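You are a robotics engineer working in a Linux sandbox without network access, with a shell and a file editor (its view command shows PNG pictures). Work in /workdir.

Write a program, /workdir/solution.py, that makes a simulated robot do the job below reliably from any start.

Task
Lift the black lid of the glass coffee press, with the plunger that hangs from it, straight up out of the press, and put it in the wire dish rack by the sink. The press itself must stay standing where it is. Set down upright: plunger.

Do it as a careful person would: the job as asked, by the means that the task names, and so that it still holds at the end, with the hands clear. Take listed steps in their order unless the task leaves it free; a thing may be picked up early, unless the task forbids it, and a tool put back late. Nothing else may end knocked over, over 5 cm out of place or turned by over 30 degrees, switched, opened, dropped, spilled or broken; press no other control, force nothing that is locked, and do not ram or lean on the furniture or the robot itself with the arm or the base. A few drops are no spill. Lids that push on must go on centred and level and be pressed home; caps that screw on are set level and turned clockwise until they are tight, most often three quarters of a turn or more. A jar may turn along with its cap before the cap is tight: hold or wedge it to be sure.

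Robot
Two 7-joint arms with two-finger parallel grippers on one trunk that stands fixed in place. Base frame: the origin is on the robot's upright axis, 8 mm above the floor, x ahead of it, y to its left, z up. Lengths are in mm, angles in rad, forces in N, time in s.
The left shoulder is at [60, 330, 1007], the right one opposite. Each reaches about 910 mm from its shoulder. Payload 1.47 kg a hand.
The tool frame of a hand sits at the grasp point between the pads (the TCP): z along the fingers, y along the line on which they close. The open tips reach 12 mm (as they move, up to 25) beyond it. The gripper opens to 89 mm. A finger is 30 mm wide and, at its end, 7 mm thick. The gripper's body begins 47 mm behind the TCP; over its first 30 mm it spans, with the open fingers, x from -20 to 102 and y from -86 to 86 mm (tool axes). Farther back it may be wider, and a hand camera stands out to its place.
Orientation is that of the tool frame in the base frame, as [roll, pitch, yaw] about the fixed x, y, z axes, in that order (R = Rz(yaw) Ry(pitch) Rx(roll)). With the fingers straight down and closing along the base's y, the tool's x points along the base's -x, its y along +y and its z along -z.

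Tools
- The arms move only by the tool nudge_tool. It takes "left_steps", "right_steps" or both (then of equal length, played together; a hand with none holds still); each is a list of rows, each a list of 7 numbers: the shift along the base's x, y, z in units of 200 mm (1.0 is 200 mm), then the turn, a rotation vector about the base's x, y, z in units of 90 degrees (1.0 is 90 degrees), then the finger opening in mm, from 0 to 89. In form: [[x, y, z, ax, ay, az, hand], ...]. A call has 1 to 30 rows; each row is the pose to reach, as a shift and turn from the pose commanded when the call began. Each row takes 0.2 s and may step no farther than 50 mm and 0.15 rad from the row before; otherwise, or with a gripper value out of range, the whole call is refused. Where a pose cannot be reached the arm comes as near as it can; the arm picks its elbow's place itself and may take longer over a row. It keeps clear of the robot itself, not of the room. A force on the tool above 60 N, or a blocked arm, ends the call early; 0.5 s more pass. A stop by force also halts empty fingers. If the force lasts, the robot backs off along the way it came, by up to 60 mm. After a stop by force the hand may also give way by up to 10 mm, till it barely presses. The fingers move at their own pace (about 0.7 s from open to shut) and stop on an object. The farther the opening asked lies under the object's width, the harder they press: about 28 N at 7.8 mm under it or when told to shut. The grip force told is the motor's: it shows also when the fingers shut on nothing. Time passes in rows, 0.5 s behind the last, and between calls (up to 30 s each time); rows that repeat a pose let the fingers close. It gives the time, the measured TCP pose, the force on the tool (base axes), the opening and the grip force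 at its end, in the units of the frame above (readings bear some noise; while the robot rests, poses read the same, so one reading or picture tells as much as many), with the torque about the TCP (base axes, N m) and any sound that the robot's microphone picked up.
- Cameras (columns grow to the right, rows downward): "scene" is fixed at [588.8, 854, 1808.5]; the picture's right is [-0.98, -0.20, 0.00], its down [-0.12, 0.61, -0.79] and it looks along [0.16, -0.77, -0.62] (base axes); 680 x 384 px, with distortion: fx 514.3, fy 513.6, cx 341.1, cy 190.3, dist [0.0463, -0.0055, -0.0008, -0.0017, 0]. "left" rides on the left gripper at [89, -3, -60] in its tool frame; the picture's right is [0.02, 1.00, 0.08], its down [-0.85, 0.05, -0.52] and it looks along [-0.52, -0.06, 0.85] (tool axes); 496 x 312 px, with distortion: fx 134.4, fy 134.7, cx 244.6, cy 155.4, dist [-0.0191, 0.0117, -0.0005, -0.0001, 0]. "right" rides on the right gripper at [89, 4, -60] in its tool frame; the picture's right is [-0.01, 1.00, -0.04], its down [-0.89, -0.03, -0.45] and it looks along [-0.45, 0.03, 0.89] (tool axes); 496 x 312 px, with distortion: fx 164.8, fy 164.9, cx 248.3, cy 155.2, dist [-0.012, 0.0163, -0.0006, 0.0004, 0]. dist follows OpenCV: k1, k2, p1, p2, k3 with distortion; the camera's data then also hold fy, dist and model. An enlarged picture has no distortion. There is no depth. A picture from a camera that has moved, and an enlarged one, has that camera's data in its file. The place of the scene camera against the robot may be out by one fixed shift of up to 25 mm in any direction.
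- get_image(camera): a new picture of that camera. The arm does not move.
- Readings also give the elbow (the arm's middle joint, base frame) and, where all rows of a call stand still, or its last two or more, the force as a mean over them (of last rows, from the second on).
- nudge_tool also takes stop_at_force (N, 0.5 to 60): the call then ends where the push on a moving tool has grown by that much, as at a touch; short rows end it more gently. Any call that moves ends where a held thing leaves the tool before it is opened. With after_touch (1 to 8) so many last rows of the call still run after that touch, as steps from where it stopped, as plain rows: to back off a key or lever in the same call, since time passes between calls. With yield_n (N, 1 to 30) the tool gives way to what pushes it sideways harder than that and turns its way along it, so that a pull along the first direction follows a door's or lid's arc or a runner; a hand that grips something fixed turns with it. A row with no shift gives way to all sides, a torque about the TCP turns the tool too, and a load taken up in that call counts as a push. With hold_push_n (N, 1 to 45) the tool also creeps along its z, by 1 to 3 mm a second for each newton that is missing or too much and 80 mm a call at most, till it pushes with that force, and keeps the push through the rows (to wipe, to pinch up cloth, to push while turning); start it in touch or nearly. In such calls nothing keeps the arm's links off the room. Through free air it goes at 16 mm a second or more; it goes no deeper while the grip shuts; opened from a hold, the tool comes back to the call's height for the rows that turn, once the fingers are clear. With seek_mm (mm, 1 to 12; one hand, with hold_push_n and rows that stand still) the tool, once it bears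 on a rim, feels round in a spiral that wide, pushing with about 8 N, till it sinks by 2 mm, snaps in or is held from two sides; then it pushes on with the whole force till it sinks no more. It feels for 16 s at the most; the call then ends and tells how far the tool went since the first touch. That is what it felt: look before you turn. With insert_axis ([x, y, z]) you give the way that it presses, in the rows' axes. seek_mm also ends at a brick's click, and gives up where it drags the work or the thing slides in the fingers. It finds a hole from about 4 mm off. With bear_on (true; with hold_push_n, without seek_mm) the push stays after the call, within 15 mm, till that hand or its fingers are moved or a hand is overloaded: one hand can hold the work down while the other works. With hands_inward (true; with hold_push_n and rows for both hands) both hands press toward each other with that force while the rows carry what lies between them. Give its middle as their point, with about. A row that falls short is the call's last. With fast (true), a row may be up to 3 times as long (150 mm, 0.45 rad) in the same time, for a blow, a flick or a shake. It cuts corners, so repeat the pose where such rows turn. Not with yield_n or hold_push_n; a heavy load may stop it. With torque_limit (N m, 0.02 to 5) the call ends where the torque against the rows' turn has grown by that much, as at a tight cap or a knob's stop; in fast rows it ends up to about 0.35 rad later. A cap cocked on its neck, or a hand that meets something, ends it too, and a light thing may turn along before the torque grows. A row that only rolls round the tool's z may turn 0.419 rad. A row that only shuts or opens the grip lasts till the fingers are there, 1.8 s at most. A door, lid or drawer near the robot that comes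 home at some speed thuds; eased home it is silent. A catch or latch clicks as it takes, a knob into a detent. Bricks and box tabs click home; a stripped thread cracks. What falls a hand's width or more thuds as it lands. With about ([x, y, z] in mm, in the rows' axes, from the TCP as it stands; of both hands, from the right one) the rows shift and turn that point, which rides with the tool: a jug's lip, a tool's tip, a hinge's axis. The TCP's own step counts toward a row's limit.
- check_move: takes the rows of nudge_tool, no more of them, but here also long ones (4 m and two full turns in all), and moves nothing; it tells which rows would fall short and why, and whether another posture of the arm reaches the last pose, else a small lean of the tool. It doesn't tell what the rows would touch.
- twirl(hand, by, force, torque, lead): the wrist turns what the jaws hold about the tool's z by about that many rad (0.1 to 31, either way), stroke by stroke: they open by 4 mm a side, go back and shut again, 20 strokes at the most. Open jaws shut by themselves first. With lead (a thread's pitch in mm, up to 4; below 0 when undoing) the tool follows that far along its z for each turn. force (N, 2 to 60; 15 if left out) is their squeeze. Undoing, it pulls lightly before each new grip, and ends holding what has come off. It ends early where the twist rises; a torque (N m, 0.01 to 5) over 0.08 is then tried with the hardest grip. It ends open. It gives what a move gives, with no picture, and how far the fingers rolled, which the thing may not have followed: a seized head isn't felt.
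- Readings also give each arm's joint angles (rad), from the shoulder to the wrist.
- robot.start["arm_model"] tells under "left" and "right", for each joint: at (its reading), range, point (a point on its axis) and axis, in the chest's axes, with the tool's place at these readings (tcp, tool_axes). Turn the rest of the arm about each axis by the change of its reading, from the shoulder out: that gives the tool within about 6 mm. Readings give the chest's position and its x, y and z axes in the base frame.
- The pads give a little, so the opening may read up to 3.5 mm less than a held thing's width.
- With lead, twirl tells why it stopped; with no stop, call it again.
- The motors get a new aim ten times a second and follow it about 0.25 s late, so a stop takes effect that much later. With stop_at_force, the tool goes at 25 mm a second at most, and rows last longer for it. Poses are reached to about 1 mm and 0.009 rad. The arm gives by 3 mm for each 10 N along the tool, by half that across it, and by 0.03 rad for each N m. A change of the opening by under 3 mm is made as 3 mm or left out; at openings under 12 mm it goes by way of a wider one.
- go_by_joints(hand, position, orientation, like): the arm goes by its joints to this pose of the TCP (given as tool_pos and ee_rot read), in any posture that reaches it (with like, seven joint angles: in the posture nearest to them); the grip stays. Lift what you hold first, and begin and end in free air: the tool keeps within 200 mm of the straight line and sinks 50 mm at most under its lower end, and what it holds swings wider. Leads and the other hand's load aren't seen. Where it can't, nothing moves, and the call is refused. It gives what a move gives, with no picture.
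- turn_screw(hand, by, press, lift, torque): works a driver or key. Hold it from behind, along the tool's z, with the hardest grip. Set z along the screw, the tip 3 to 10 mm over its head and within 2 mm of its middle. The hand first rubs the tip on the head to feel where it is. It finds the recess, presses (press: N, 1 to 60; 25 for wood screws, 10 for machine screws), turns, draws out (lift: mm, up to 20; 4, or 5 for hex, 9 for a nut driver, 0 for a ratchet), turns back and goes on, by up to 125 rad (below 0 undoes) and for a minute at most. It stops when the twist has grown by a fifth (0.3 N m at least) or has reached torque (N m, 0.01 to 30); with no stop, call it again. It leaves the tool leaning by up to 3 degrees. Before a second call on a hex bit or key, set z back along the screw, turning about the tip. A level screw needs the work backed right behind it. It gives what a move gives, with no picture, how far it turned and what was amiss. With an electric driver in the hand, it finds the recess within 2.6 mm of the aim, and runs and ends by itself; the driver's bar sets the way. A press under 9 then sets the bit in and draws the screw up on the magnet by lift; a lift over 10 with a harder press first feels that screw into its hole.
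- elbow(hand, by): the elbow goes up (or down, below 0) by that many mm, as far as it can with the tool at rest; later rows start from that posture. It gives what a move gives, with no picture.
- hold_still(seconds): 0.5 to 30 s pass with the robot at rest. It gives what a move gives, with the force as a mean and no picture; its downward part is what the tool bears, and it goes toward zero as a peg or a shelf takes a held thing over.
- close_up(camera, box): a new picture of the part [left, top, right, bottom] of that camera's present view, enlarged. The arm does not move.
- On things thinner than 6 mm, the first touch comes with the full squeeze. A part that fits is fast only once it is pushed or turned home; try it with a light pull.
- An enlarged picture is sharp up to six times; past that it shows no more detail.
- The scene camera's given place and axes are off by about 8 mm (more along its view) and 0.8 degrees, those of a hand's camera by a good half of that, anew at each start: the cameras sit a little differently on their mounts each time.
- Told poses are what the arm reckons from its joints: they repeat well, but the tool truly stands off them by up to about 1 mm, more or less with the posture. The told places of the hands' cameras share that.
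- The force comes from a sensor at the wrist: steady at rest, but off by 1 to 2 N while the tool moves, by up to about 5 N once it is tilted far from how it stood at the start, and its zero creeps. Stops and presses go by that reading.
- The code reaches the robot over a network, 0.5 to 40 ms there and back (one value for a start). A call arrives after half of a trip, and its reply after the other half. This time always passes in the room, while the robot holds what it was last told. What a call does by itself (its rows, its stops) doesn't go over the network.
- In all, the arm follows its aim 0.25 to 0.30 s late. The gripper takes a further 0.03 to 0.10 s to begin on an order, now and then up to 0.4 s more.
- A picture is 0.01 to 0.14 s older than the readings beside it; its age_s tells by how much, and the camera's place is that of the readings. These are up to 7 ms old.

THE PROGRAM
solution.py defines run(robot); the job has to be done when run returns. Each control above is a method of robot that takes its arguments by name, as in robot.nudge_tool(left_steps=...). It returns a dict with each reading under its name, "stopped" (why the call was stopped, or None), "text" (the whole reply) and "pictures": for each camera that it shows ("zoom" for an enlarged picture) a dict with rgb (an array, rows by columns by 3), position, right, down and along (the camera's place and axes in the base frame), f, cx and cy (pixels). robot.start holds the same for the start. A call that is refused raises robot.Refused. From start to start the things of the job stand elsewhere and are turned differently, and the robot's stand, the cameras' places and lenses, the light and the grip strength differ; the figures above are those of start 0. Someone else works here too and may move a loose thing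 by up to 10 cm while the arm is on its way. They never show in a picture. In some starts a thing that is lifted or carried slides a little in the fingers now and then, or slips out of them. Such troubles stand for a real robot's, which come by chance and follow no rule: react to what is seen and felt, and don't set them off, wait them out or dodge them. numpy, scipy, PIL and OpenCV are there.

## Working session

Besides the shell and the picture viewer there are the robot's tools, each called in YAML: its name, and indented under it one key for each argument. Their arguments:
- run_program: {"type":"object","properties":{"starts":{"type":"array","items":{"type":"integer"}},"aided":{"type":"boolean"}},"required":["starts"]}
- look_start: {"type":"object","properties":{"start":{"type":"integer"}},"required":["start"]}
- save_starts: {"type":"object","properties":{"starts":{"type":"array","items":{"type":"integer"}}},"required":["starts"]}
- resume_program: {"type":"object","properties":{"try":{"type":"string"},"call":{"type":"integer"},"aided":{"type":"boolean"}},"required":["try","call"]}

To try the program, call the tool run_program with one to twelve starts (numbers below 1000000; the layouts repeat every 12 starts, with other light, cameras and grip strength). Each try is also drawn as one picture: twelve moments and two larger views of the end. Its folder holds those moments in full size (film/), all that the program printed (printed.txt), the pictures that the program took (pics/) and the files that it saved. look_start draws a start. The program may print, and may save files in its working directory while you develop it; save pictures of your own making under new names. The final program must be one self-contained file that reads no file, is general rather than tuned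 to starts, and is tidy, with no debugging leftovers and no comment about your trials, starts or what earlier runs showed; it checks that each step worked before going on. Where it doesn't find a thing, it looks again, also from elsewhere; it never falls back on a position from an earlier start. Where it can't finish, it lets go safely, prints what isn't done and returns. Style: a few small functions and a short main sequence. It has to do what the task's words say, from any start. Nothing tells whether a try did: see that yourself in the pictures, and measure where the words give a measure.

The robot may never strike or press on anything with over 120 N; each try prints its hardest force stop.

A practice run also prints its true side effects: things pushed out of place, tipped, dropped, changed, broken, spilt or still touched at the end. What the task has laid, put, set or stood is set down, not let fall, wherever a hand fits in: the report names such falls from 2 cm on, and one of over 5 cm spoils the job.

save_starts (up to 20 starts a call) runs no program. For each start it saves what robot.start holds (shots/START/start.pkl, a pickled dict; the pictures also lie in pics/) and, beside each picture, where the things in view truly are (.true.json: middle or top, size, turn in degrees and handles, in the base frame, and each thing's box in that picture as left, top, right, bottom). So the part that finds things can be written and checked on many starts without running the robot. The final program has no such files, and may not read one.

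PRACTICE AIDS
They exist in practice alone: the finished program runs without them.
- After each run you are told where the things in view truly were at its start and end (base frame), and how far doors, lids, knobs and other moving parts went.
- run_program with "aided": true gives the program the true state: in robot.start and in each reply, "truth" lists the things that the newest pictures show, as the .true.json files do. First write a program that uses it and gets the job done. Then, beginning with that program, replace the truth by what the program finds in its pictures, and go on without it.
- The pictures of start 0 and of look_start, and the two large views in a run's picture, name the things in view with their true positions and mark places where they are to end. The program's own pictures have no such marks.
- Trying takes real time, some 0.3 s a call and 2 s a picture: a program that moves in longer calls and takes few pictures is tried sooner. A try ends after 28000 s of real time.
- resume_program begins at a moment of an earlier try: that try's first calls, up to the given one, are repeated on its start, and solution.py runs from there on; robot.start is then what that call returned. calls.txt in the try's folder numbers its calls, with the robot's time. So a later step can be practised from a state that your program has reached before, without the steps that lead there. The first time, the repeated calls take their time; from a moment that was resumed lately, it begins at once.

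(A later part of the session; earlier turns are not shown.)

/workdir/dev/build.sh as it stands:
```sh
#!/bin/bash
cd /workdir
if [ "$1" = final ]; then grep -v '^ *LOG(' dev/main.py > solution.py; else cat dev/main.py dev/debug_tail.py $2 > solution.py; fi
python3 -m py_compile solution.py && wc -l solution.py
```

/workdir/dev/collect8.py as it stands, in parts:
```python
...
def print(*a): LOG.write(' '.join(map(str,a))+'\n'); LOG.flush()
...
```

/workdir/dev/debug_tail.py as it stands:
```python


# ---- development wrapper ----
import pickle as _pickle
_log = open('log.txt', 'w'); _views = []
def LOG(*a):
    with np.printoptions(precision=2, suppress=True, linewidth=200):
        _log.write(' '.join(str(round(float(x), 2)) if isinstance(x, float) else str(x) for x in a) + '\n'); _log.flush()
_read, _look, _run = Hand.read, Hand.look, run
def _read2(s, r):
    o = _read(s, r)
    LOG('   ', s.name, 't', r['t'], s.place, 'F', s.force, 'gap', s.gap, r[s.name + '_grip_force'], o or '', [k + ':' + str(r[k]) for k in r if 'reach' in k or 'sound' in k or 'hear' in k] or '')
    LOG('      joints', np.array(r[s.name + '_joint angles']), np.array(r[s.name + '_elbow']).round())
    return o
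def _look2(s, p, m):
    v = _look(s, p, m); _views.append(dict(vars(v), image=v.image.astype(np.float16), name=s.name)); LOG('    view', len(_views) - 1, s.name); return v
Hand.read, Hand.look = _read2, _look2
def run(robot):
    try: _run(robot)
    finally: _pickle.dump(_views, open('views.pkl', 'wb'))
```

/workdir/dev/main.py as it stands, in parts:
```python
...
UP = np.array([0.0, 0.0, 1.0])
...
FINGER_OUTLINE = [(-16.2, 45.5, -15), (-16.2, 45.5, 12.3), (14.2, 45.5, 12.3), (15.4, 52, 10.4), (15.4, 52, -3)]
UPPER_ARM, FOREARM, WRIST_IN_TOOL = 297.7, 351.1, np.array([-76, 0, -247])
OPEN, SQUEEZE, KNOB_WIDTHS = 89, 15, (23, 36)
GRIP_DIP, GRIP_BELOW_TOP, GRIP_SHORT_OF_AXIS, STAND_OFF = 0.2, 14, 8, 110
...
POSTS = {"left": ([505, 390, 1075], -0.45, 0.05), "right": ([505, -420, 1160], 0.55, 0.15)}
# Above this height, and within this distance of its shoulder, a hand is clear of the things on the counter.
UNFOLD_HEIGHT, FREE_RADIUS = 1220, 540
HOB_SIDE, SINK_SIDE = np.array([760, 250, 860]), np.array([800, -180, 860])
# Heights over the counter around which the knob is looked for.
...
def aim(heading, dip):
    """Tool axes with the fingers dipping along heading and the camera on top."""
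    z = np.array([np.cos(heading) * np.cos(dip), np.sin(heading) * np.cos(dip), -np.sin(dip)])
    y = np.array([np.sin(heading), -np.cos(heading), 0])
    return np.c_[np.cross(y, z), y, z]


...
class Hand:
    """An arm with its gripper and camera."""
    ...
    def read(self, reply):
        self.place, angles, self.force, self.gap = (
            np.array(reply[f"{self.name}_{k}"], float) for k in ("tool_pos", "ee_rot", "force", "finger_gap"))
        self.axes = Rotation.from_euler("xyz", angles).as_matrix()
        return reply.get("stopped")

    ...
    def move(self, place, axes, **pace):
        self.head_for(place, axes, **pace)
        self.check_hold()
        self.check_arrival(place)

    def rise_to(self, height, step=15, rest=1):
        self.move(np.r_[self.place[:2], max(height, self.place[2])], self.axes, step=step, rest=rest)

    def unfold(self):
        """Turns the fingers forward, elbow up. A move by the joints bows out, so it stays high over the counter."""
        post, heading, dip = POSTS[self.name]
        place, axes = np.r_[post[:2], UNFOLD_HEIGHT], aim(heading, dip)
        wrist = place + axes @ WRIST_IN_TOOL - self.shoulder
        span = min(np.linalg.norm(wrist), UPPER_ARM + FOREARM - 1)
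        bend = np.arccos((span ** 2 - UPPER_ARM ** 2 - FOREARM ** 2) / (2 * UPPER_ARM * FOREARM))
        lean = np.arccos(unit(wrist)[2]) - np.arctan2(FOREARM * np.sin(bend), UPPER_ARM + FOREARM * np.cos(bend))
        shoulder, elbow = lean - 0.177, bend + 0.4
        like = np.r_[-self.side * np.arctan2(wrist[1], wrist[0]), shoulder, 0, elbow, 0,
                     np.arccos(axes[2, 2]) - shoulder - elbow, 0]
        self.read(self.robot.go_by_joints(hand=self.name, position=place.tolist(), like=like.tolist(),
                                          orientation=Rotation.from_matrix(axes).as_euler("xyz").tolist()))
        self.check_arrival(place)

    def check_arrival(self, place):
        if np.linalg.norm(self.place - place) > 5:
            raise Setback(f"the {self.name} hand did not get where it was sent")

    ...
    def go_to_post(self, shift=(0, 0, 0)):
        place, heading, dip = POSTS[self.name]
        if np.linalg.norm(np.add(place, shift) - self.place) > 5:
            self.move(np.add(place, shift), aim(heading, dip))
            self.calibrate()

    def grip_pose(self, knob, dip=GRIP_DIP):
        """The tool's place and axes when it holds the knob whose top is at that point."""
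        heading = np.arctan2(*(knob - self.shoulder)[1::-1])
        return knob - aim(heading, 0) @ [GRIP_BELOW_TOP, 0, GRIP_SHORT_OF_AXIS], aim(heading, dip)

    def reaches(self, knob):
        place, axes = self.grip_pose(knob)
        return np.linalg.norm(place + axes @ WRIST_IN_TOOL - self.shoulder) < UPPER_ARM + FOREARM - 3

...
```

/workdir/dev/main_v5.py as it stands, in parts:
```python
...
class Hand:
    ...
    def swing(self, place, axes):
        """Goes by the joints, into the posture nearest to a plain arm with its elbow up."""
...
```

run_program:
  starts: [5008,5005,5010]

```text
start 5008: the program ran to its end; ended at 65 s after 48 calls; force stops 0; side effects: none; picture: runs/020_start5008/film.png
truly, at the start (base frame, mm): plunger middle [739.0, 218.0, 1001.0], turned -90.0 degrees; dish rack middle [816.0, -192.0, 920.0], turned -174.0 degrees; coffee press middle [739.0, 191.0, 964.0], turned -90.0 degrees
truly, at the end (base frame, mm): plunger middle [782.0, -128.0, 991.0], turned -113.0 degrees; dish rack middle [816.0, -192.0, 920.0], turned -174.0 degrees; coffee press middle [739.0, 191.0, 964.0], turned -90.0 degrees; cooker back left knob middle [542.0, 421.0, 814.0], turned to 180.0 degrees (shut 180.0, open 0.0); cooker back right knob middle [542.0, 330.0, 814.0], turned to 180.0 degrees (shut 180.0, open 0.0); cooker front left knob middle [542.0, 512.0, 814.0], turned to 180.0 degrees (shut 180.0, open 0.0); cooker front right knob middle [543.0, 239.0, 814.0], turned to 180.0 degrees (shut 180.0, open 0.0); cooker oven dial middle [543.0, 147.0, 814.0], turned to 0.0 degrees (shut 0.0, open 260.0)
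truly, parts that move: cooker back left knob turns from 180 (shut) to 0 (open) degrees: 180 at the start, 180 to 180 on the way, 180 at the end; cooker back right knob turns from 180 (shut) to 0 (open) degrees: 180 at the start, 180 to 180 on the way, 180 at the end; cooker front left knob turns from 180 (shut) to 0 (open) degrees: 180 at the start, 180 to 180 on the way, 180 at the end; cooker front right knob turns from 180 (shut) to 0 (open) degrees: 180 at the start, 180 to 180 on the way, 180 at the end; cooker oven dial turns from 0 (shut) to 260 (open) degrees: 0 at the start, 0 to 0 on the way, 0 at the end
Done: the plunger stands upright in the dish rack.

start 5005: the program ran to its end; ended at 68 s after 48 calls; force stops 0; side effects: none; picture: runs/020_start5005/film.png
truly, at the start (base frame, mm): plunger middle [726.0, 233.0, 984.0], turned -105.0 degrees; dish rack middle [871.0, -155.0, 907.0], turned 26.0 degrees; coffee press middle [719.0, 208.0, 948.0], turned -105.0 degrees
truly, at the end (base frame, mm): plunger middle [870.0, -227.0, 974.0], turned -138.0 degrees; dish rack middle [871.0, -155.0, 907.0], turned 26.0 degrees; coffee press middle [719.0, 208.0, 948.0], turned -105.0 degrees; cooker back left knob middle [536.0, 433.0, 801.0], turned to 180.0 degrees (shut 180.0, open 0.0); cooker back right knob middle [543.0, 342.0, 801.0], turned to 180.0 degrees (shut 180.0, open 0.0); cooker front left knob middle [530.0, 524.0, 801.0], turned to 180.0 degrees (shut 180.0, open 0.0); cooker front right knob middle [549.0, 250.0, 801.0], turned to 180.0 degrees (shut 180.0, open 0.0); cooker oven dial middle [555.0, 159.0, 801.0], turned to 0.0 degrees (shut 0.0, open 260.0)
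truly, parts that move: cooker back left knob turns from 180 (shut) to 0 (open) degrees: 180 at the start, 180 to 180 on the way, 180 at the end; cooker back right knob turns from 180 (shut) to 0 (open) degrees: 180 at the start, 180 to 180 on the way, 180 at the end; cooker front left knob turns from 180 (shut) to 0 (open) degrees: 180 at the start, 180 to 180 on the way, 180 at the end; cooker front right knob turns from 180 (shut) to 0 (open) degrees: 180 at the start, 180 to 180 on the way, 180 at the end; cooker oven dial turns from 0 (shut) to 260 (open) degrees: 0 at the start, 0 to 0 on the way, 0 at the end; galley sink tap spout turns from 0 (shut) to 60 (open) degrees: 0 at the start, 0 to 0 on the way, 0 at the end
Done: the plunger stands upright in the dish rack.

start 5010: the program ran to its end; ended at 63 s after 48 calls; force stops 0; side effects: none; picture: runs/020_start5010/film.png
truly, at the start (base frame, mm): plunger middle [689.0, 256.0, 989.0], turned -93.0 degrees; dish rack middle [787.0, -179.0, 913.0], turned 22.0 degrees; coffee press middle [688.0, 230.0, 953.0], turned -93.0 degrees
truly, at the end (base frame, mm): plunger middle [707.0, -283.0, 980.0], turned -128.0 degrees; dish rack middle [787.0, -179.0, 913.0], turned 22.0 degrees; coffee press middle [688.0, 230.0, 954.0], turned -93.0 degrees; cooker back right knob middle [507.0, 368.0, 807.0], turned to 180.0 degrees (shut 180.0, open 0.0); cooker back left knob middle [507.0, 459.0, 807.0], turned to 180.0 degrees (shut 180.0, open 0.0); cooker front right knob middle [507.0, 277.0, 807.0], turned to 180.0 degrees (shut 180.0, open 0.0); cooker front left knob middle [508.0, 550.0, 807.0], turned to 180.0 degrees (shut 180.0, open 0.0); cooker oven dial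 middle [506.0, 185.0, 807.0], turned to 0.0 degrees (shut 0.0, open 260.0)
truly, parts that move: cooker back right knob turns from 180 (shut) to 0 (open) degrees: 180 at the start, 180 to 180 on the way, 180 at the end; cooker back left knob turns from 180 (shut) to 0 (open) degrees: 180 at the start, 180 to 180 on the way, 180 at the end; cooker front right knob turns from 180 (shut) to 0 (open) degrees: 180 at the start, 180 to 180 on the way, 180 at the end; cooker front left knob turns from 180 (shut) to 0 (open) degrees: 180 at the start, 180 to 180 on the way, 180 at the end; cooker oven dial turns from 0 (shut) to 260 (open) degrees: 0 at the start, 0 to 0 on the way, 0 at the end; galley sink tap spout turns from 0 (shut) to 60 (open) degrees: 0 at the start, 0 to 0 on the way, 0 at the end
Done: the plunger stands upright in the dish rack.
```

```bash
cd /workdir && n=$(ls runs | tail -1 | cut -c1-3); cat > dev/j.sh <<'E'
grep -A1 "^    $2 t" $1/log.txt | grep -v '^--' | sed 's/ F .*//; s/  */ /g' | paste - - | sed 's/joints//'
E
for a in "5008 left" "5005 right" "5010 left"; do set -- $a; bash dev/j.sh runs/${n}_start$1 $2 | sed -n '2p;3p;4p;6p;13p;15p;17p;19p;20p' | cut -c7-; echo; done
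```

```text
t 5.6 [ 504.9 389.8 1219.9]	  [-0.83 -0.67 0.23 2.5 1.79 1.13 -1.84] [ -27. 217. 1268.]
t 11.7 [ 504.8 389.7 1075. ]	  [-0.81 -0.49 0.26 2.72 1.97 1.19 -2.27] [ 7. 254. 1290.]
t 22.0 [ 596.1 241.6 1117.1]	  [-0.8 -0.5 0.94 2.31 2.6 0.32 -2.24] [ 12. 220. 1279.]
t 25.1 [ 731.2 219.6 1096.3]	  [-1.84 -0.47 1.9 1.84 2.67 0.32 -2.27] [ 148. 200. 1260.]
t 38.4 [ 731.3 220.1 1273.2]	  [-2.02 -0.18 2.24 1.68 1.3 -0.04 -1.16] [ 134. 272. 1290.]
t 43.4 [ 774.7 -123.7 1200.7]	  [-2.17 -0.89 2.42 0.91 1.37 0.19 -0.85] [ 232. 141. 1160.]
t 53.1 [ 774.7 -123. 1077. ]	  [-2.14 -0.97 2.45 0.97 2.21 0.13 -1.67] [ 232. 126. 1139.]
t 58.0 [ 521.6 39.3 1136.6]	  [-0.36 -0.48 0.89 2.27 2.55 0.28 -2.22] [ -25. 255. 1282.]
t 61.7 [ 504.7 390.4 1075.3]	  [-0.53 -0.47 0.01 2.71 1.93 1.08 -2.31] [ -13. 287. 1292.]

 t 7.8 [ 504.4 -420.5 1219.9]	  [ 0.36 -0.75 -0.67 2.38 1.09 0.63 -1.64] [ -87. -421. 1249.]
 t 9.2 [ 505.3 -419.3 1159.9]	  [ 0.43 -0.77 -0.76 2.5 1.2 0.56 -1.84] [ -86. -436. 1244.]
 t 24.1 [ 477.1 23.2 1133.7]	  [ 0.11 -0.33 0.59 2.22 2.81 0.19 -2.64] [ 3. -307. 1298.]
 t 28.8 [ 718.8 226.1 1073.5]	  [-2.06 -1.06 2.48 0.85 2.03 0.11 -1.47] [ 218. -102. 1115.]
 t 41.7 [ 719.2 226.6 1243.9]	  [-2.14 -1.08 2.09 0.56 1.36 0.41 -0.48] [ 245. -127. 1122.]
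 t 47.4 [ 858.7 -233.3 1177.5]	  [-2.38 -0.79 2.22 1.2 1.89 0.22 -1.31] [ 255. -203. 1192.]
 t 56.8 [ 860.2 -228.6 1057. ]	  [-2.32 -0.94 2.12 1.3 2.52 0.31 -1.8 ] [ 265. -174. 1157.]
 t 61.3 [ 600.5 -261.9 1108.8]	  [-0.95 -0.57 1.04 2.34 2.58 0.38 -2.15] [ 18. -193. 1268.]
 t 63.7 [ 505. -419.8 1160.3]	  [-0.84 -0.48 0.14 2.46 1.61 1.25 -1.95] [ 5. -257. 1290.]

t 3.0 [ 504.8 389.9 1220.2]	  [-0.84 -0.67 0.24 2.49 1.79 1.15 -1.84] [ -25. 215. 1268.]
t 8.6 [ 505. 389.8 1074.6]	  [-0.83 -0.48 0.27 2.72 1.97 1.21 -2.28] [ 9. 253. 1290.]
t 18.4 [ 573.9 267.7 1093.1]	  [-0.78 -0.57 0.89 2.44 2.67 0.38 -2.28] [ -4. 210. 1272.]
t 21.2 [ 680. 256.7 1077.9]	  [-1.53 -0.41 1.58 2.08 2.77 0.38 -2.4 ] [ 107. 210. 1275.]
t 34.2 [ 680.4 257.2 1247.8]	  [-0.95 -0.03 1.19 1.68 2.33 -0.17 -2.28] [ 106. 310. 1300.]
t 40.3 [ 704.3 -273.6 1185.1]	  [-2.14 -1.22 2.03 0.46 1.48 0.35 -0.48] [ 252. 116. 1085.]
t 49.6 [ 700.6 -277.4 1065.5]	  [-2.02 -1.23 2.28 0.68 1.91 0.16 -1.12] [ 222. 89. 1073.]
t 54.7 [ 457.1 -46. 1133.3]	  [-0.22 -0.51 0.94 2.28 2.52 0.29 -2.16] [ -43. 263. 1278.]
t 59.2 [ 503.5 389.8 1076. ]	  [-0.44 -0.47 -0.07 2.71 1.92 1.04 -2.32] [ -20. 296. 1292.]
```

```bash
cd /workdir && cp -n dev/main.py dev/main_v6.py; python3 - <<'E'
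s=open('dev/main_v6.py').read()
def rep(a,b):
    global s
    assert s.count(a)==1,(s.count(a),a)
    s=s.replace(a,b)
def between(a,b,new):
    global s
    i=s.index(a);j=s.index(b,i) if b else len(s)
    s=s[:i]+new+s[j:]
between("    def unfold(","    def check_arrival(",'''    def unfold(self):
        """Points the fingers ahead, elbow up. A move by the joints bows out, so it stays high over the counter."""
        place, angles = self.shoulder + UNFOLDED_PLACE, Rotation.from_matrix(aim(0, 0.05)).as_euler("xyz")
        self.read(self.robot.go_by_joints(hand=self.name, position=place.tolist(), orientation=angles.tolist(),
                                          like=UNFOLDED_JOINTS))
        self.check_arrival(place)

''')
rep("# Above this height, and within this distance of its shoulder, a hand is clear of the things on the counter.\nUNFOLD_HEIGHT, FREE_RADIUS = 1220, 540\n","")
rep("UPPER_ARM, FOREARM, WRIST_IN_TOOL = 297.7, 351.1, np.array([-76, 0, -247])\n","""WRIST_REACH, WRIST_IN_TOOL = 646, np.array([-76, 0, -247])
UNFOLDED_PLACE, UNFOLDED_JOINTS = [460, 0, 210], [0, -0.6, 0, 2.7, 0, -0.5, 0]
# Within this distance of its shoulder, a hand passes in front of the things on the counter.
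FREE_RADIUS = 540
""")
rep("< UPPER_ARM + FOREARM - 3","< WRIST_REACH")
open('dev/main.py','w').write(s)
E
dev/build.sh
```

```text
663 solution.py
```

run_program:
  starts: [5009,5005,5010]

```text
start 5009: the program ran to its end; ended at 198 s after 187 calls; force stops 0; side effects: coffee press lid on the floor; cooker towel on the floor; coffee press was pushed out of place; cooker towel was pushed out of place; coffee press lid was dropped, not set down; picture: runs/021_start5009/film.png
truly, at the start (base frame, mm): plunger middle [758.0, 256.0, 983.0], turned -81.0 degrees; dish rack middle [895.0, -201.0, 909.0], turned 107.0 degrees; coffee press middle [762.0, 231.0, 948.0], turned -81.0 degrees
truly, at the end (base frame, mm): plunger middle [221.0, 287.0, 39.0], turned 88.0 degrees; dish rack middle [895.0, -201.0, 909.0], turned 107.0 degrees; coffee press middle [751.0, 249.0, 948.0], turned -45.0 degrees; cooker front right knob middle [572.0, 257.0, 803.0], turned to 180.0 degrees (shut 180.0, open 0.0); cooker back right knob middle [567.0, 349.0, 803.0], turned to 180.0 degrees (shut 180.0, open 0.0); cooker oven dial middle [577.0, 166.0, 803.0], turned to 0.0 degrees (shut 0.0, open 260.0); cooker back left knob middle [562.0, 440.0, 803.0], turned to 180.0 degrees (shut 180.0, open 0.0); cooker front left knob middle [557.0, 531.0, 803.0], turned to 180.0 degrees (shut 180.0, open 0.0)
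truly, parts that move: cooker back right knob turns from 180 (shut) to 0 (open) degrees: 180 at the start, 180 to 180 on the way, 180 at the end; cooker front right knob turns from 180 (shut) to 0 (open) degrees: 180 at the start, 180 to 180 on the way, 180 at the end; cooker back left knob turns from 180 (shut) to 0 (open) degrees: 180 at the start, 180 to 180 on the way, 180 at the end; cooker oven dial turns from 0 (shut) to 260 (open) degrees: 0 at the start, 0 to 0 on the way, 0 at the end; cooker front left knob turns from 180 (shut) to 0 (open) degrees: 180 at the start, 180 to 180 on the way, 180 at the end
Starting over: the left hand did not get where it was sent.
Starting over: the knob has slid down in the fingers.
Starting over: the left hand did not get where it was sent.
Starting over: the left hand did not get where it was sent.
Not done: the plunger was not seen standing in the dish rack; the plunger was not found standing.

start 5005: the program ran to its end; ended at 70 s after 48 calls; force stops 0; side effects: none; picture: runs/021_start5005/film.png
truly, at the start (base frame, mm): plunger middle [726.0, 233.0, 984.0], turned -105.0 degrees; dish rack middle [871.0, -155.0, 907.0], turned 26.0 degrees; coffee press middle [719.0, 208.0, 948.0], turned -105.0 degrees
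truly, at the end (base frame, mm): plunger middle [868.0, -227.0, 974.0], turned -138.0 degrees; dish rack middle [871.0, -155.0, 907.0], turned 26.0 degrees; coffee press middle [719.0, 208.0, 948.0], turned -105.0 degrees; cooker back left knob middle [536.0, 433.0, 801.0], turned to 180.0 degrees (shut 180.0, open 0.0); cooker back right knob middle [543.0, 342.0, 801.0], turned to 180.0 degrees (shut 180.0, open 0.0); cooker front left knob middle [530.0, 524.0, 801.0], turned to 180.0 degrees (shut 180.0, open 0.0); cooker front right knob middle [549.0, 250.0, 801.0], turned to 180.0 degrees (shut 180.0, open 0.0); cooker oven dial middle [555.0, 159.0, 801.0], turned to 0.0 degrees (shut 0.0, open 260.0)
truly, parts that move: cooker back right knob turns from 180 (shut) to 0 (open) degrees: 180 at the start, 180 to 180 on the way, 180 at the end; cooker front right knob turns from 180 (shut) to 0 (open) degrees: 180 at the start, 180 to 180 on the way, 180 at the end; cooker back left knob turns from 180 (shut) to 0 (open) degrees: 180 at the start, 180 to 180 on the way, 180 at the end; cooker front left knob turns from 180 (shut) to 0 (open) degrees: 180 at the start, 180 to 180 on the way, 180 at the end; cooker oven dial turns from 0 (shut) to 260 (open) degrees: 0 at the start, 0 to 0 on the way, 0 at the end; galley sink tap spout turns from 0 (shut) to 60 (open) degrees: 0 at the start, 0 to 0 on the way, 0 at the end
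Done: the plunger stands upright in the dish rack.

start 5010: the program ran to its end; ended at 111 s after 131 calls; force stops 0; side effects: coffee press lid on the floor; cooker towel on the floor; coffee press was pushed out of place; cooker towel was pushed out of place; picture: runs/021_start5010/film.png
truly, at the start (base frame, mm): plunger middle [689.0, 256.0, 989.0], turned -93.0 degrees; dish rack middle [787.0, -179.0, 913.0], turned 22.0 degrees; coffee press middle [688.0, 230.0, 953.0], turned -93.0 degrees
truly, at the end (base frame, mm): plunger middle [-242.0, 379.0, 45.0], turned 83.0 degrees; dish rack middle [787.0, -179.0, 913.0], turned 22.0 degrees; coffee press middle [588.0, 273.0, 952.0], turned -37.0 degrees; cooker front right knob middle [507.0, 277.0, 807.0], turned to 180.0 degrees (shut 180.0, open 0.0); cooker back right knob middle [507.0, 368.0, 807.0], turned to 180.0 degrees (shut 180.0, open 0.0); cooker oven dial middle [506.0, 185.0, 807.0], turned to 0.0 degrees (shut 0.0, open 260.0); cooker back left knob middle [507.0, 459.0, 807.0], turned to 180.0 degrees (shut 180.0, open 0.0); cooker front left knob middle [508.0, 550.0, 807.0], turned to 180.0 degrees (shut 180.0, open 0.0); galley sink tap spout middle [919.0, -623.0, 1133.0], turned to 0.0 degrees (shut 0.0, open 60.0)
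truly, parts that move: cooker back right knob turns from 180 (shut) to 0 (open) degrees: 180 at the start, 180 to 180 on the way, 180 at the end; cooker front right knob turns from 180 (shut) to 0 (open) degrees: 180 at the start, 180 to 180 on the way, 180 at the end; cooker back left knob turns from 180 (shut) to 0 (open) degrees: 180 at the start, 180 to 180 on the way, 180 at the end; cooker oven dial turns from 0 (shut) to 260 (open) degrees: 0 at the start, 0 to 0 on the way, 0 at the end; cooker front left knob turns from 180 (shut) to 0 (open) degrees: 180 at the start, 180 to 180 on the way, 180 at the end; galley sink tap spout turns from 0 (shut) to 60 (open) degrees: 0 at the start, 0 to 0 on the way, 0 at the end
Starting over: the knob is not between the fingers.
Starting over: the left hand did not get where it was sent.
Not done: the plunger was not seen standing in the dish rack; the plunger was not found standing.
```

```bash
cd /workdir && n=$(ls runs | tail -1 | cut -c1-3); for a in "5005 right" "5010 left"; do set -- $a; bash dev/j.sh runs/${n}_start$1 $2 | sed -n '2p;3p;4p;6p;13p;15p;17p;19p;20p' | cut -c7-; echo; done; bash dev/j.sh runs/${n}_start5009 left | tail -6 | cut -c7-
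```

```text
 t 9.1 [ 520.2 -329.9 1217. ]	  [ 1.33 -0.85 -0.69 2.59 0.94 -0.99 -1.3 ] [ 47. -526. 1231.]
 t 11.0 [ 504.6 -419.8 1160.2]	  [ 0.58 -0.9 -0.84 2.52 1.02 0.43 -1.72] [ -93. -476. 1217.]
 t 26.1 [ 476.3 23. 1133.1]	  [ 2.35 -0.71 -1.16 2.45 0.79 -0.93 -1.19] [ 217. -421. 1243.]
 t 31.6 [ 718.3 226.3 1075.6]	  [ 0.75 0.95 -0.27 1.05 -0.56 -0.29 0.74] [ 266. -157. 1136.]
 t 44.4 [ 718.8 226.4 1244.4]	  [ 0.55 0.93 0.35 0.66 -0.56 0.22 0.29] [ 275. -176. 1143.]
 t 50.2 [ 858.3 -232.5 1176.3]	  [ 0.14 0.58 -0.14 1.38 -0.5 -0.23 0.55] [ 264. -308. 1222.]
 t 59.6 [ 858.5 -228.4 1057.9]	  [ 0.35 0.77 -0.41 1.51 -0.26 -0.51 0.49] [ 291. -268. 1185.]
 t 64.1 [ 600.3 -261.2 1108.7]	  [ 0.71 -0.14 -0.53 2.6 0.12 -0.72 -0.15] [ 80. -348. 1303.]
 t 66.5 [ 505. -419.8 1160.7]	  [ 1. -1.55 -1.18 2.53 -0.89 0.37 -0.35] [ -56. -603. 1034.]

t 4.1 [ 519.4 330.1 1216.6]	  [ 1.33 -0.85 -0.69 2.59 0.94 -0.99 -1.29] [ 47. 527. 1230.]
t 12.3 [ 505.3 389.8 1074.8]	  [ 0.99 -1.42 -1.18 2.83 0.52 -0.25 -1.66] [ -57. 596. 1071.]
t 22.4 [ 573.4 267.6 1095.1]	  [ 1.86 -0.96 -1.19 2.57 0.72 -1.15 -1.3 ] [ 173. 535. 1190.]
t 25.2 [ 680.2 254.5 1078.5]	  [ 2.17 -0.95 -1.51 2.22 0.59 -1.03 -1.32] [ 237. 496. 1179.]
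t 37.6 [ 679.7 254.9 1221.6]	  [ 2.05 -0.64 -1.3 1.91 1.13 -0.78 -1.61] [ 180. 451. 1251.]
t 41.1 [ 572. 267.1 1243.8]	  [ 1.72 -0.77 -0.83 2.17 1.26 -0.96 -1.7 ] [ 125. 501. 1242.]
t 49.2 [ 596.8 252.4 1114.3]	  [ 2.06 -1.2 -1.16 2.42 0.75 -1.26 -1.6 ] [ 227. 541. 1134.]
t 52.1 [ 719.7 235.9 1096.3]	  [ 2.33 -1.17 -1.41 1.99 0.64 -1.07 -1.66] [ 281. 488. 1129.]
t 54.1 [ 719.6 236.1 1096.2]	  [ 2.33 -1.17 -1.41 1.99 0.64 -1.07 -1.66] [ 281. 488. 1128.]

t 165.2 [ 599.4 262.8 1248.3]	  [ 1.94 -0.88 -0.93 2.07 1.19 -1.06 -1.8 ] [ 173. 506. 1219.]
t 168.1 [ 505.2 389.7 1074.8]	  [ 1.12 -1.58 -1.05 2.71 1.21 -0.39 -2.33] [ -27. 614. 1031.]
t 175.8 [ 525.1 439.9 1114.7]	  [ 0.85 -1.09 -1.05 2.54 1.26 0.14 -2.16] [ -69. 547. 1165.]
t 181.9 [ 525. 339.7 1060.3]	  [ 1.42 -1.77 -1.1 2.76 0.91 -0.71 -2.21] [ 61. 626. 973.]
t 188.5 [ 514.7 480.9 1095.1]	  [ 0.76 -1.07 -1.15 2.53 1.14 0.28 -2.12] [ -85. 535. 1168.]
t 195.7 [ 514.9 299.6 1095.2]	  [ 1.56 -1.67 -0.99 2.79 0.84 -0.86 -2. ] [ 101. 625. 1006.]
```

```bash
cd /workdir && f(){ grep "^    left t" runs/021_start$1/log.txt | sed 's/  */ /g; s/ left t//; s/stopped in row/ROW/; s/(left hand)://; s/; the comm.*//; s/the force on the tool changed by as much as was asked/touch/' | cut -c1-120; }; f 5010 | sed -n '6,24p'; echo; f 5009 | sed -n '4,14p'; echo ...; f 5009 | tail -16 | head -11
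```

```text
 25.2 [ 680.2 254.5 1078.5] F [ 0.1 1.9 -1. ] gap 88.8 0.1 
 26.9 [ 680.1 254.6 1079.2] F [ 0.7 1.9 -1.2] gap 44.8 0.1 
 29.8 [ 679.7 254.7 1070.5] F [0.5 1.9 0.1] gap 44.8 0.8 ROW 12  touch
 30.8 [ 679.8 254.8 1071.4] F [ 0. 2. -1.1] gap 44.8 0.1 
 32.4 [ 679.8 254.9 1071.6] F [ 0.6 2.1 -0.2] gap 30.0 28.2 
 34.4 [ 680.2 255.1 1089.8] F [ 0.4 2.1 -2.7] gap 30.0 28.1 
 36.7 [ 679.8 254.8 1207.5] F [ 0.1 2.1 -2.9] gap 29.5 0.7 
 37.6 [ 679.7 254.9 1221.6] F [ 0.2 1.8 -1.3] gap 14.8 0.0 ROW 2  the held thing left the tool
 39.3 [ 679.8 254.9 1221.9] F [ 0. 2. -1.2] gap 88.8 0.0 
 41.1 [ 572. 267.1 1243.8] F [ 0.6 1.9 -1. ] gap 88.8 0.1 
 43.6 [ 505.6 389.8 1074.6] F [ 0.8 1.6 -0.6] gap 88.8 0.1 
 49.2 [ 596.8 252.4 1114.3] F [ 0.2 2.2 -1.4] gap 88.8 0.1 
 50.1 [ 618. 249.2 1109.9] F [ 0.1 1.5 -1.3] gap 88.8 0.0 
 52.1 [ 719.7 235.9 1096.3] F [ 0.5 1.8 -1.5] gap 88.8 0.1 
 54.1 [ 719.6 236.1 1096.2] F [ 0.7 2.2 -1.2] gap 45.2 0.1 
 57.1 [ 719.3 235.8 1087.1] F [ 0. 2.2 -0.7] gap 45.2 0.0 ROW 12  touch
 58.0 [ 719.3 235.9 1088. ] F [ 0.1 2.3 -1. ] gap 45.2 0.0 
 59.7 [ 719.4 236. 1088.1] F [ 0.3 2.5 -0.8] gap 30.0 27.8 
 61.6 [ 719.8 235.8 1107.1] F [ 0.4 2.2 -3.1] gap 30.0 27.6 

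 23.6 [ 600.6 274.1 1099.4] F [ 0.1 -0.9 0.1] gap 88.8 0.1 
 24.7 [ 639.3 270.2 1090.6] F [ 0.3 -1.4 0. ] gap 88.8 0.0 
 26.6 [ 748.3 258.5 1073.9] F [-0.2 -1.3 0.4] gap 88.8 0.0 
 28.3 [ 747.6 258.3 1074.5] F [ 0.1 -1.2 0.1] gap 44.8 0.0 
 31.8 [ 747.3 258.5 1062.9] F [ 0.1 -1.1 1.1] gap 44.8 0.0 ROW 15  touch
 32.8 [ 747.3 258.4 1064. ] F [ 0. -1.2 0.2] gap 44.8 0.1 
 34.2 [ 747.3 258.4 1064.3] F [ 0.3 -1.3 1.2] gap 29.7 26.9 
 36.1 [ 747.6 258.5 1082.6] F [ 0.2 -1.3 -0.9] gap 29.7 26.9 
 38.5 [ 747.3 258.8 1199.6] F [ 0.3 -1.5 -0.8] gap 29.7 27.0 
 39.9 [ 747.5 258.5 1240.8] F [-0.3 -1.1 -1.1] gap 29.7 26.7 
 42.2 [ 773.1 102.5 1239.8] F [ 0.1 -1.1 -0.7] gap 29.7 26.8 
...
 147.1 [ 769.3 239.1 1083.2] F [-0.2 -1. 0. ] gap 29.7 27.3 
 149.0 [ 768.8 238.6 1101.9] F [-0.1 -1. -1. ] gap 29.7 27.3 
 151.3 [ 769. 238.6 1216.7] F [ 0.1 -1.4 -0.8] gap 29.7 26.7 
 152.8 [ 769. 239.4 1258.7] F [-0.1 -1.4 -0.9] gap 29.7 27.3 
 154.8 [ 772. 103.3 1257.8] F [ 0.1 -1.3 -1. ] gap 29.7 27.3 
 155.7 [ 775.3 80.6 1248.6] F [-0.3 -1.4 -1.4] gap 29.7 26.8 ['left hand out of reach, approached as far as the arm can:
 156.4 [ 774.8 80.5 1250.8] F [ 0. -1.6 -1. ] gap 29.7 26.4 ['left hand out of reach, approached as far as the arm can:r
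 158.6 [ 768.8 239.8 1258.3] F [ 0. -1.3 -1.2] gap 29.7 26.7 
 161.3 [ 768.8 240.1 1213. ] F [ 0. -1.3 0.4] gap 29.7 27.0 ROW 9  touch
 163.1 [ 768.6 239.8 1213. ] F [-0.3 -1.2 0.6] gap 88.8 0.1 
 165.2 [ 599.4 262.8 1248.3] F [-0.1 -1.7 -0.2] gap 88.8 0.0 ['heard:thud, thud']
```

View /workdir/runs/021_start5010/film.png

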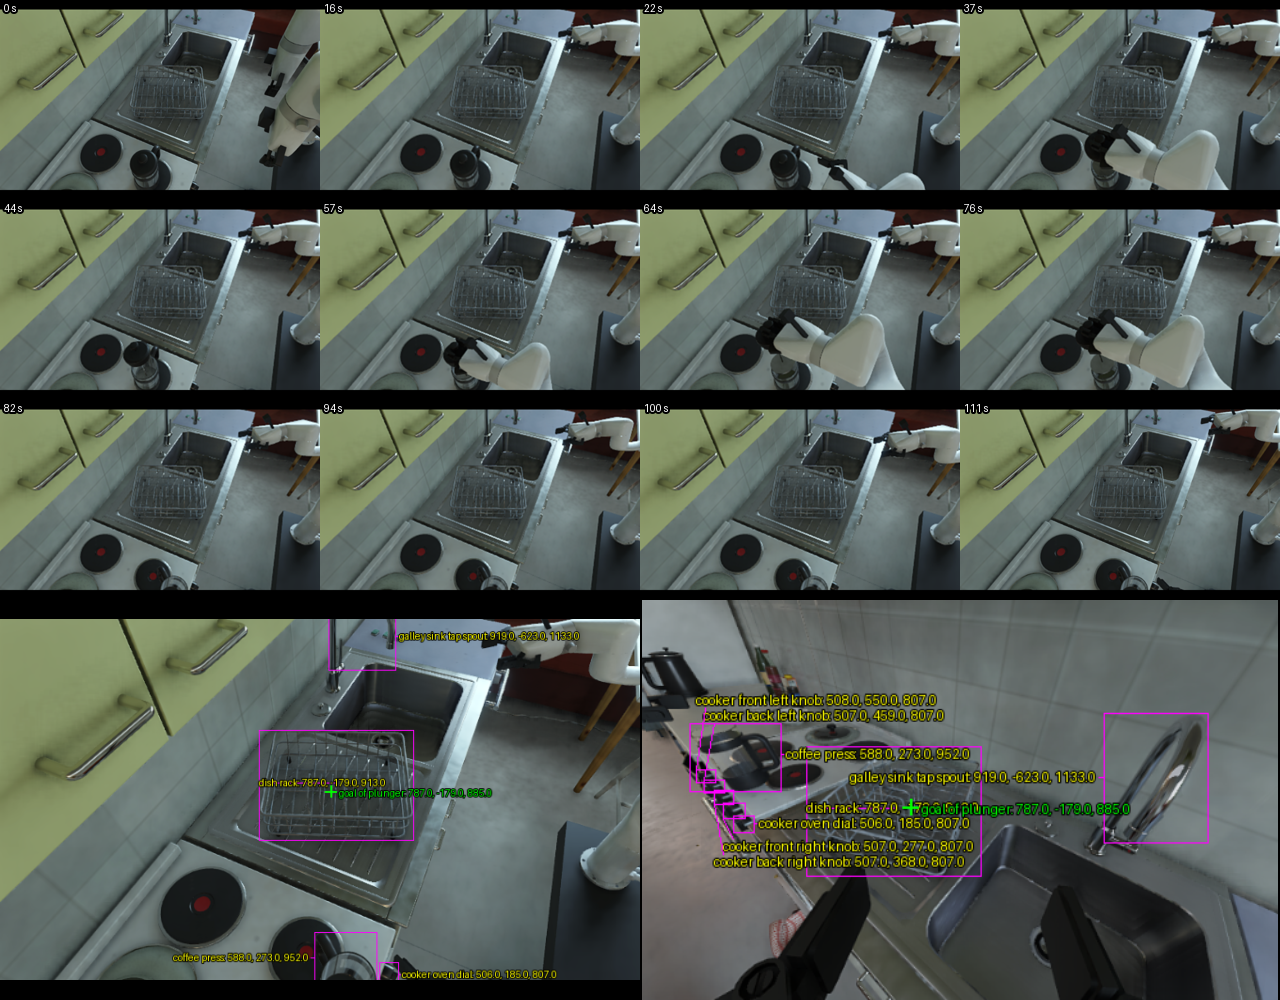

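```bash
cd /workdir && cp -n dev/main.py dev/main_v7bad.py; cp dev/main_v5.py dev/main.py; cat > dev/probe.py <<'E'

def run(robot):
    np.set_printoptions(precision=1, suppress=True, linewidth=200)
    POSTS["left"] = ([505, 390, 1070], -0.45, 0.05)
    Hand.calibrate = lambda s: None
    def rd(s, r):
        s.q = np.array(r[s.name + '_joint angles']); return _read(s, r)
    Hand.read = rd
    L, R = Hand(robot, "left"), Hand(robot, "right")
    def show(t, h): print(t, ' '.join('%.1f' % x for x in h.q), end=' | ')
    R.go_to_post(); show('R', R); L.go_to_post(); show('L', L); print()
    for h, knob, spot in [(L, (689, 256, 1085), (709, -280)), (L, (758, 256, 1080), (818, -96)), (L, (739, 308, 1085), (812, 33)), (L, (640, 200, 1100), (779, -126)),
                          (R, (737, 179, 1080), (830, -250)), (R, (830, -125, 1145), (869, -237)), (R, (720, -200, 1070), (720, -250))]:
        try:
            p, a = h.grip_pose(np.array(knob, float)); so = p - 110 * a[:, 2]
            h.rise_to(1230, step=25)
            h.swing(np.r_[so[:2], 1230], a); show(h.name, h)
            h.move(np.r_[p[:2], 1250], a); show('lift', h)
            p, a = h.grip_pose(np.r_[spot, 1200.]); h.move(p, a); show('hover', h)
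            h.move(p - max(np.linalg.norm((p - h.shoulder)[:2]) - 540, 110) * a[:, 2] - 100 * UP, a)
            pl, hd, dp = POSTS[h.name]; h.move(np.array(pl, float), aim(hd, dp)); show('post', h)
        except Exception as e: print('EXC', str(e)[:200])
        print()
    r = robot.check_move(left_steps=[[1, 0, 1, 0, 0, 0, 89], [3, 0, 1, 0, 0, 0, 89]]); print({k: v for k, v in r.items() if k != 'text'})
    r = robot.check_move(left_steps=[[1, 0, 1, 0, 0, 0, 89]]); print(r)
E
dev/build.sh dbg dev/probe.py
```

```text
684 solution.py
```

run_program:
  starts: [5010]
  aided: true

```text
start 5010: the program ran to its end; ended at 118 s after 46 calls; force stops 0; side effects: none; picture: runs/022_start5010/film.png
truly, at the start (base frame, mm): plunger middle [689.0, 256.0, 989.0], turned -93.0 degrees; dish rack middle [787.0, -179.0, 913.0], turned 22.0 degrees; coffee press middle [688.0, 230.0, 953.0], turned -93.0 degrees
truly, at the end (base frame, mm): plunger middle [689.0, 256.0, 989.0], turned -93.0 degrees; dish rack middle [787.0, -179.0, 913.0], turned 22.0 degrees; coffee press middle [688.0, 230.0, 953.0], turned -93.0 degrees; cooker back right knob middle [507.0, 368.0, 807.0], turned to 180.0 degrees (shut 180.0, open 0.0); cooker back left knob middle [507.0, 459.0, 807.0], turned to 180.0 degrees (shut 180.0, open 0.0); cooker front right knob middle [507.0, 277.0, 807.0], turned to 180.0 degrees (shut 180.0, open 0.0); cooker front left knob middle [508.0, 550.0, 807.0], turned to 180.0 degrees (shut 180.0, open 0.0); cooker oven dial middle [506.0, 185.0, 807.0], turned to 0.0 degrees (shut 0.0, open 260.0)
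truly, parts that move: cooker back right knob turns from 180 (shut) to 0 (open) degrees: 180 at the start, 180 to 180 on the way, 180 at the end; cooker back left knob turns from 180 (shut) to 0 (open) degrees: 180 at the start, 180 to 180 on the way, 180 at the end; cooker front right knob turns from 180 (shut) to 0 (open) degrees: 180 at the start, 180 to 180 on the way, 180 at the end; cooker front left knob turns from 180 (shut) to 0 (open) degrees: 180 at the start, 180 to 180 on the way, 180 at the end; cooker oven dial turns from 0 (shut) to 260 (open) degrees: 0 at the start, 0 to 0 on the way, 0 at the end; galley sink tap spout turns from 0 (shut) to 60 (open) degrees: 0 at the start, 0 to 0 on the way, 0 at the end
'moves': 'turns', 'axis': [-1.0, 0.0, 0.0], 'pivot': [521.0, 459.0, 807.0], 'now': 180.0, 'shut_open': [180.0, 0.0]}, {'name': 'cooker front right knob', 'centre': [507.0, 277.0, 807.0], 'handles': [[507.0, 277.0, 807.0]], 'moves': 'turns', 'axis': [-1.0, 0.0, 0.0], 'pivot': [520.0, 277.0, 807.0], 'now': 180.0, 'shut_open': [180.0, 0.0]}, {'name': 'cooker front left knob', 'centre': [508.0, 550.0, 807.0], 'handles': [[508.0, 550.0, 807.0]], 'moves': 'turns', 'axis': [-1.0, 0.0, 0.0], 'pivot': [521.0, 550.0, 807.0], 'now': 180.0, 'shut_open': [180.0, 0.0]}, {'name': 'cooker oven dial', 'centre': [506.0, 185.0, 807.0], 'handles': [[506.0, 185.0, 807.0]], 'moves': 'turns', 'axis': [1.0, 0.0, 0.0], 'pivot': [520.0, 185.0, 807.0], 'now': 0.0, 'shut_open': [0.0, 260.0]}], 'pictures': {}}
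{'stopped': None, 'text': 'every row is in reach', 'every row is in reach': '', 'truth': [{'name': 'plunger', 'centre': [689.0, 256.0, 989.0], 'size': [94.0, 94.0, 195.0], 'yaw': -93.0, 'tilt': 0, 'foot_top_z': [891.0, 1086.0], 'handles': [[689.0, 256.0, 1078.0]]}, {'name': 'dish rack', 'centre': [787.0, -179.0, 913.0], 'size': [360.0, 300.0, 110.0], 'yaw': 22.0, 'tilt': 0, 'foot_top_z': [858.0, 968.0]}, {'name': 'coffee press', 'centre': [688.0, 230.0, 953.0], 'size': [148.0, 92.0, 166.0], 'yaw': -93.0, 'tilt': 0, 'foot_top_z': [870.0, 1037.0], 'handles': [[684.0, 163.0, 962.0]]}, {'name': 'cooker back right knob', 'centre': [507.0, 368.0, 807.0], 'handles': [[507.0, 368.0, 807.0]], 'moves': 'turns', 'axis': [-1.0, 0.0, 0.0], 'pivot': [521.0, 368.0, 807.0], 'now': 180.0, 'shut_open': [180.0, 0.0]}, {'name': 'cooker back left knob', 'centre': [507.0, 459.0, 807.0], 'handles': [[507.0, 459.0, 807.0]], 'moves': 'turns', 'axis': [-1.0, 0.0, 0.0], 'pivot': [521.0, 459.0, 807.0], 'now': 180.0, 'shut_open': [180.0, 0.0]}, {'name': 'cooker front right knob', 'centre': [507.0, 277.0, 807.0], 'handles': [[507.0, 277.0, 807.0]], 'moves': 'turns', 'axis': [-1.0, 0.0, 0.0], 'pivot': [520.0, 277.0, 807.0], 'now': 180.0, 'shut_open': [180.0, 0.0]}, {'name': 'cooker front left knob', 'centre': [508.0, 550.0, 807.0], 'handles': [[508.0, 550.0, 807.0]], 'moves': 'turns', 'axis': [-1.0, 0.0, 0.0], 'pivot': [521.0, 550.0, 807.0], 'now': 180.0, 'shut_open': [180.0, 0.0]}, {'name': 'cooker oven dial', 'centre': [506.0, 185.0, 807.0], 'handles': [[506.0, 185.0, 807.0]], 'moves': 'turns', 'axis': [1.0, 0.0, 0.0], 'pivot': [520.0, 185.0, 807.0], 'now': 0.0, 'shut_open': [0.0, 260.0]}], 'pictures': {}}
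```

```bash
cd /workdir && head -9 runs/022_start5010/printed.txt | sed "s/, 'truth.*//" | cut -c1-520
```

```text
R 0.7 -1.1 -0.9 2.6 0.6 0.3 -1.4 | L 1.0 -1.4 -1.2 2.8 0.5 -0.3 -1.6 | 
left 0.1 -0.4 0.0 2.5 -0.1 -0.3 0.1 | lift 0.0 -0.1 0.1 2.1 -0.0 -0.2 0.0 | hover 0.9 1.1 -0.5 0.5 0.8 0.2 -0.4 | post -2.1 1.4 2.0 2.8 0.7 -0.3 -1.8 | 
left 0.1 -0.2 -0.0 2.3 0.0 -0.3 -0.0 | lift 0.1 0.1 -0.0 1.8 -0.0 -0.2 0.0 | hover 0.5 0.8 0.0 1.0 -0.0 -0.0 0.0 | post 0.1 0.2 -0.8 2.6 -1.2 -1.5 0.5 | 
left 0.0 -0.3 -0.0 2.4 -0.0 -0.3 0.0 | lift 0.0 0.1 0.0 1.9 0.0 -0.2 -0.0 | hover 0.4 0.6 0.0 1.4 0.1 -0.2 -0.1 | post -0.2 0.2 -0.5 2.6 -1.2 -1.4 0.4 | 
left 0.2 -0.6 0.0 2.6 0.0 -0.2 -0.0 | lift 0.2 -0.2 0.0 2.2 0.0 -0.3 -0.0 | hover 0.7 0.8 -0.1 1.1 0.6 -0.1 -0.6 | post -0.7 0.1 0.0 2.6 -1.2 -1.3 0.4 | 
right 0.6 0.3 0.0 1.7 0.2 -0.2 -0.2 | lift 0.7 0.7 -0.1 1.0 0.2 0.1 -0.1 | hover 0.1 0.4 0.1 1.6 0.1 -0.3 -0.1 | post -0.1 0.0 -0.7 2.2 -1.5 -1.3 0.9 | 
right 0.4 0.1 -0.2 1.9 -0.2 -0.3 0.2 | lift 0.2 0.5 0.0 1.4 -0.3 -0.1 0.2 | hover 0.1 0.6 -0.0 1.4 -0.2 -0.2 0.2 | post 1.1 -1.7 -1.2 2.5 -1.0 0.5 -0.2 | 
right 0.1 -0.3 0.0 2.4 -0.1 -0.3 0.1 | lift 0.1 0.0 0.1 2.0 -0.0 -0.2 0.0 | hover 0.1 0.1 0.1 2.1 0.0 -0.4 -0.0 | post -0.1 0.0 -0.7 2.2 -1.5 -1.3 0.9 | 
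{'stopped': None, 'left hand would fall short': 'row 2 (row 2: the arm is stretched; short by 199.0 mm and 0.0 rad; no clear posture reaches the last pose from here)'
```

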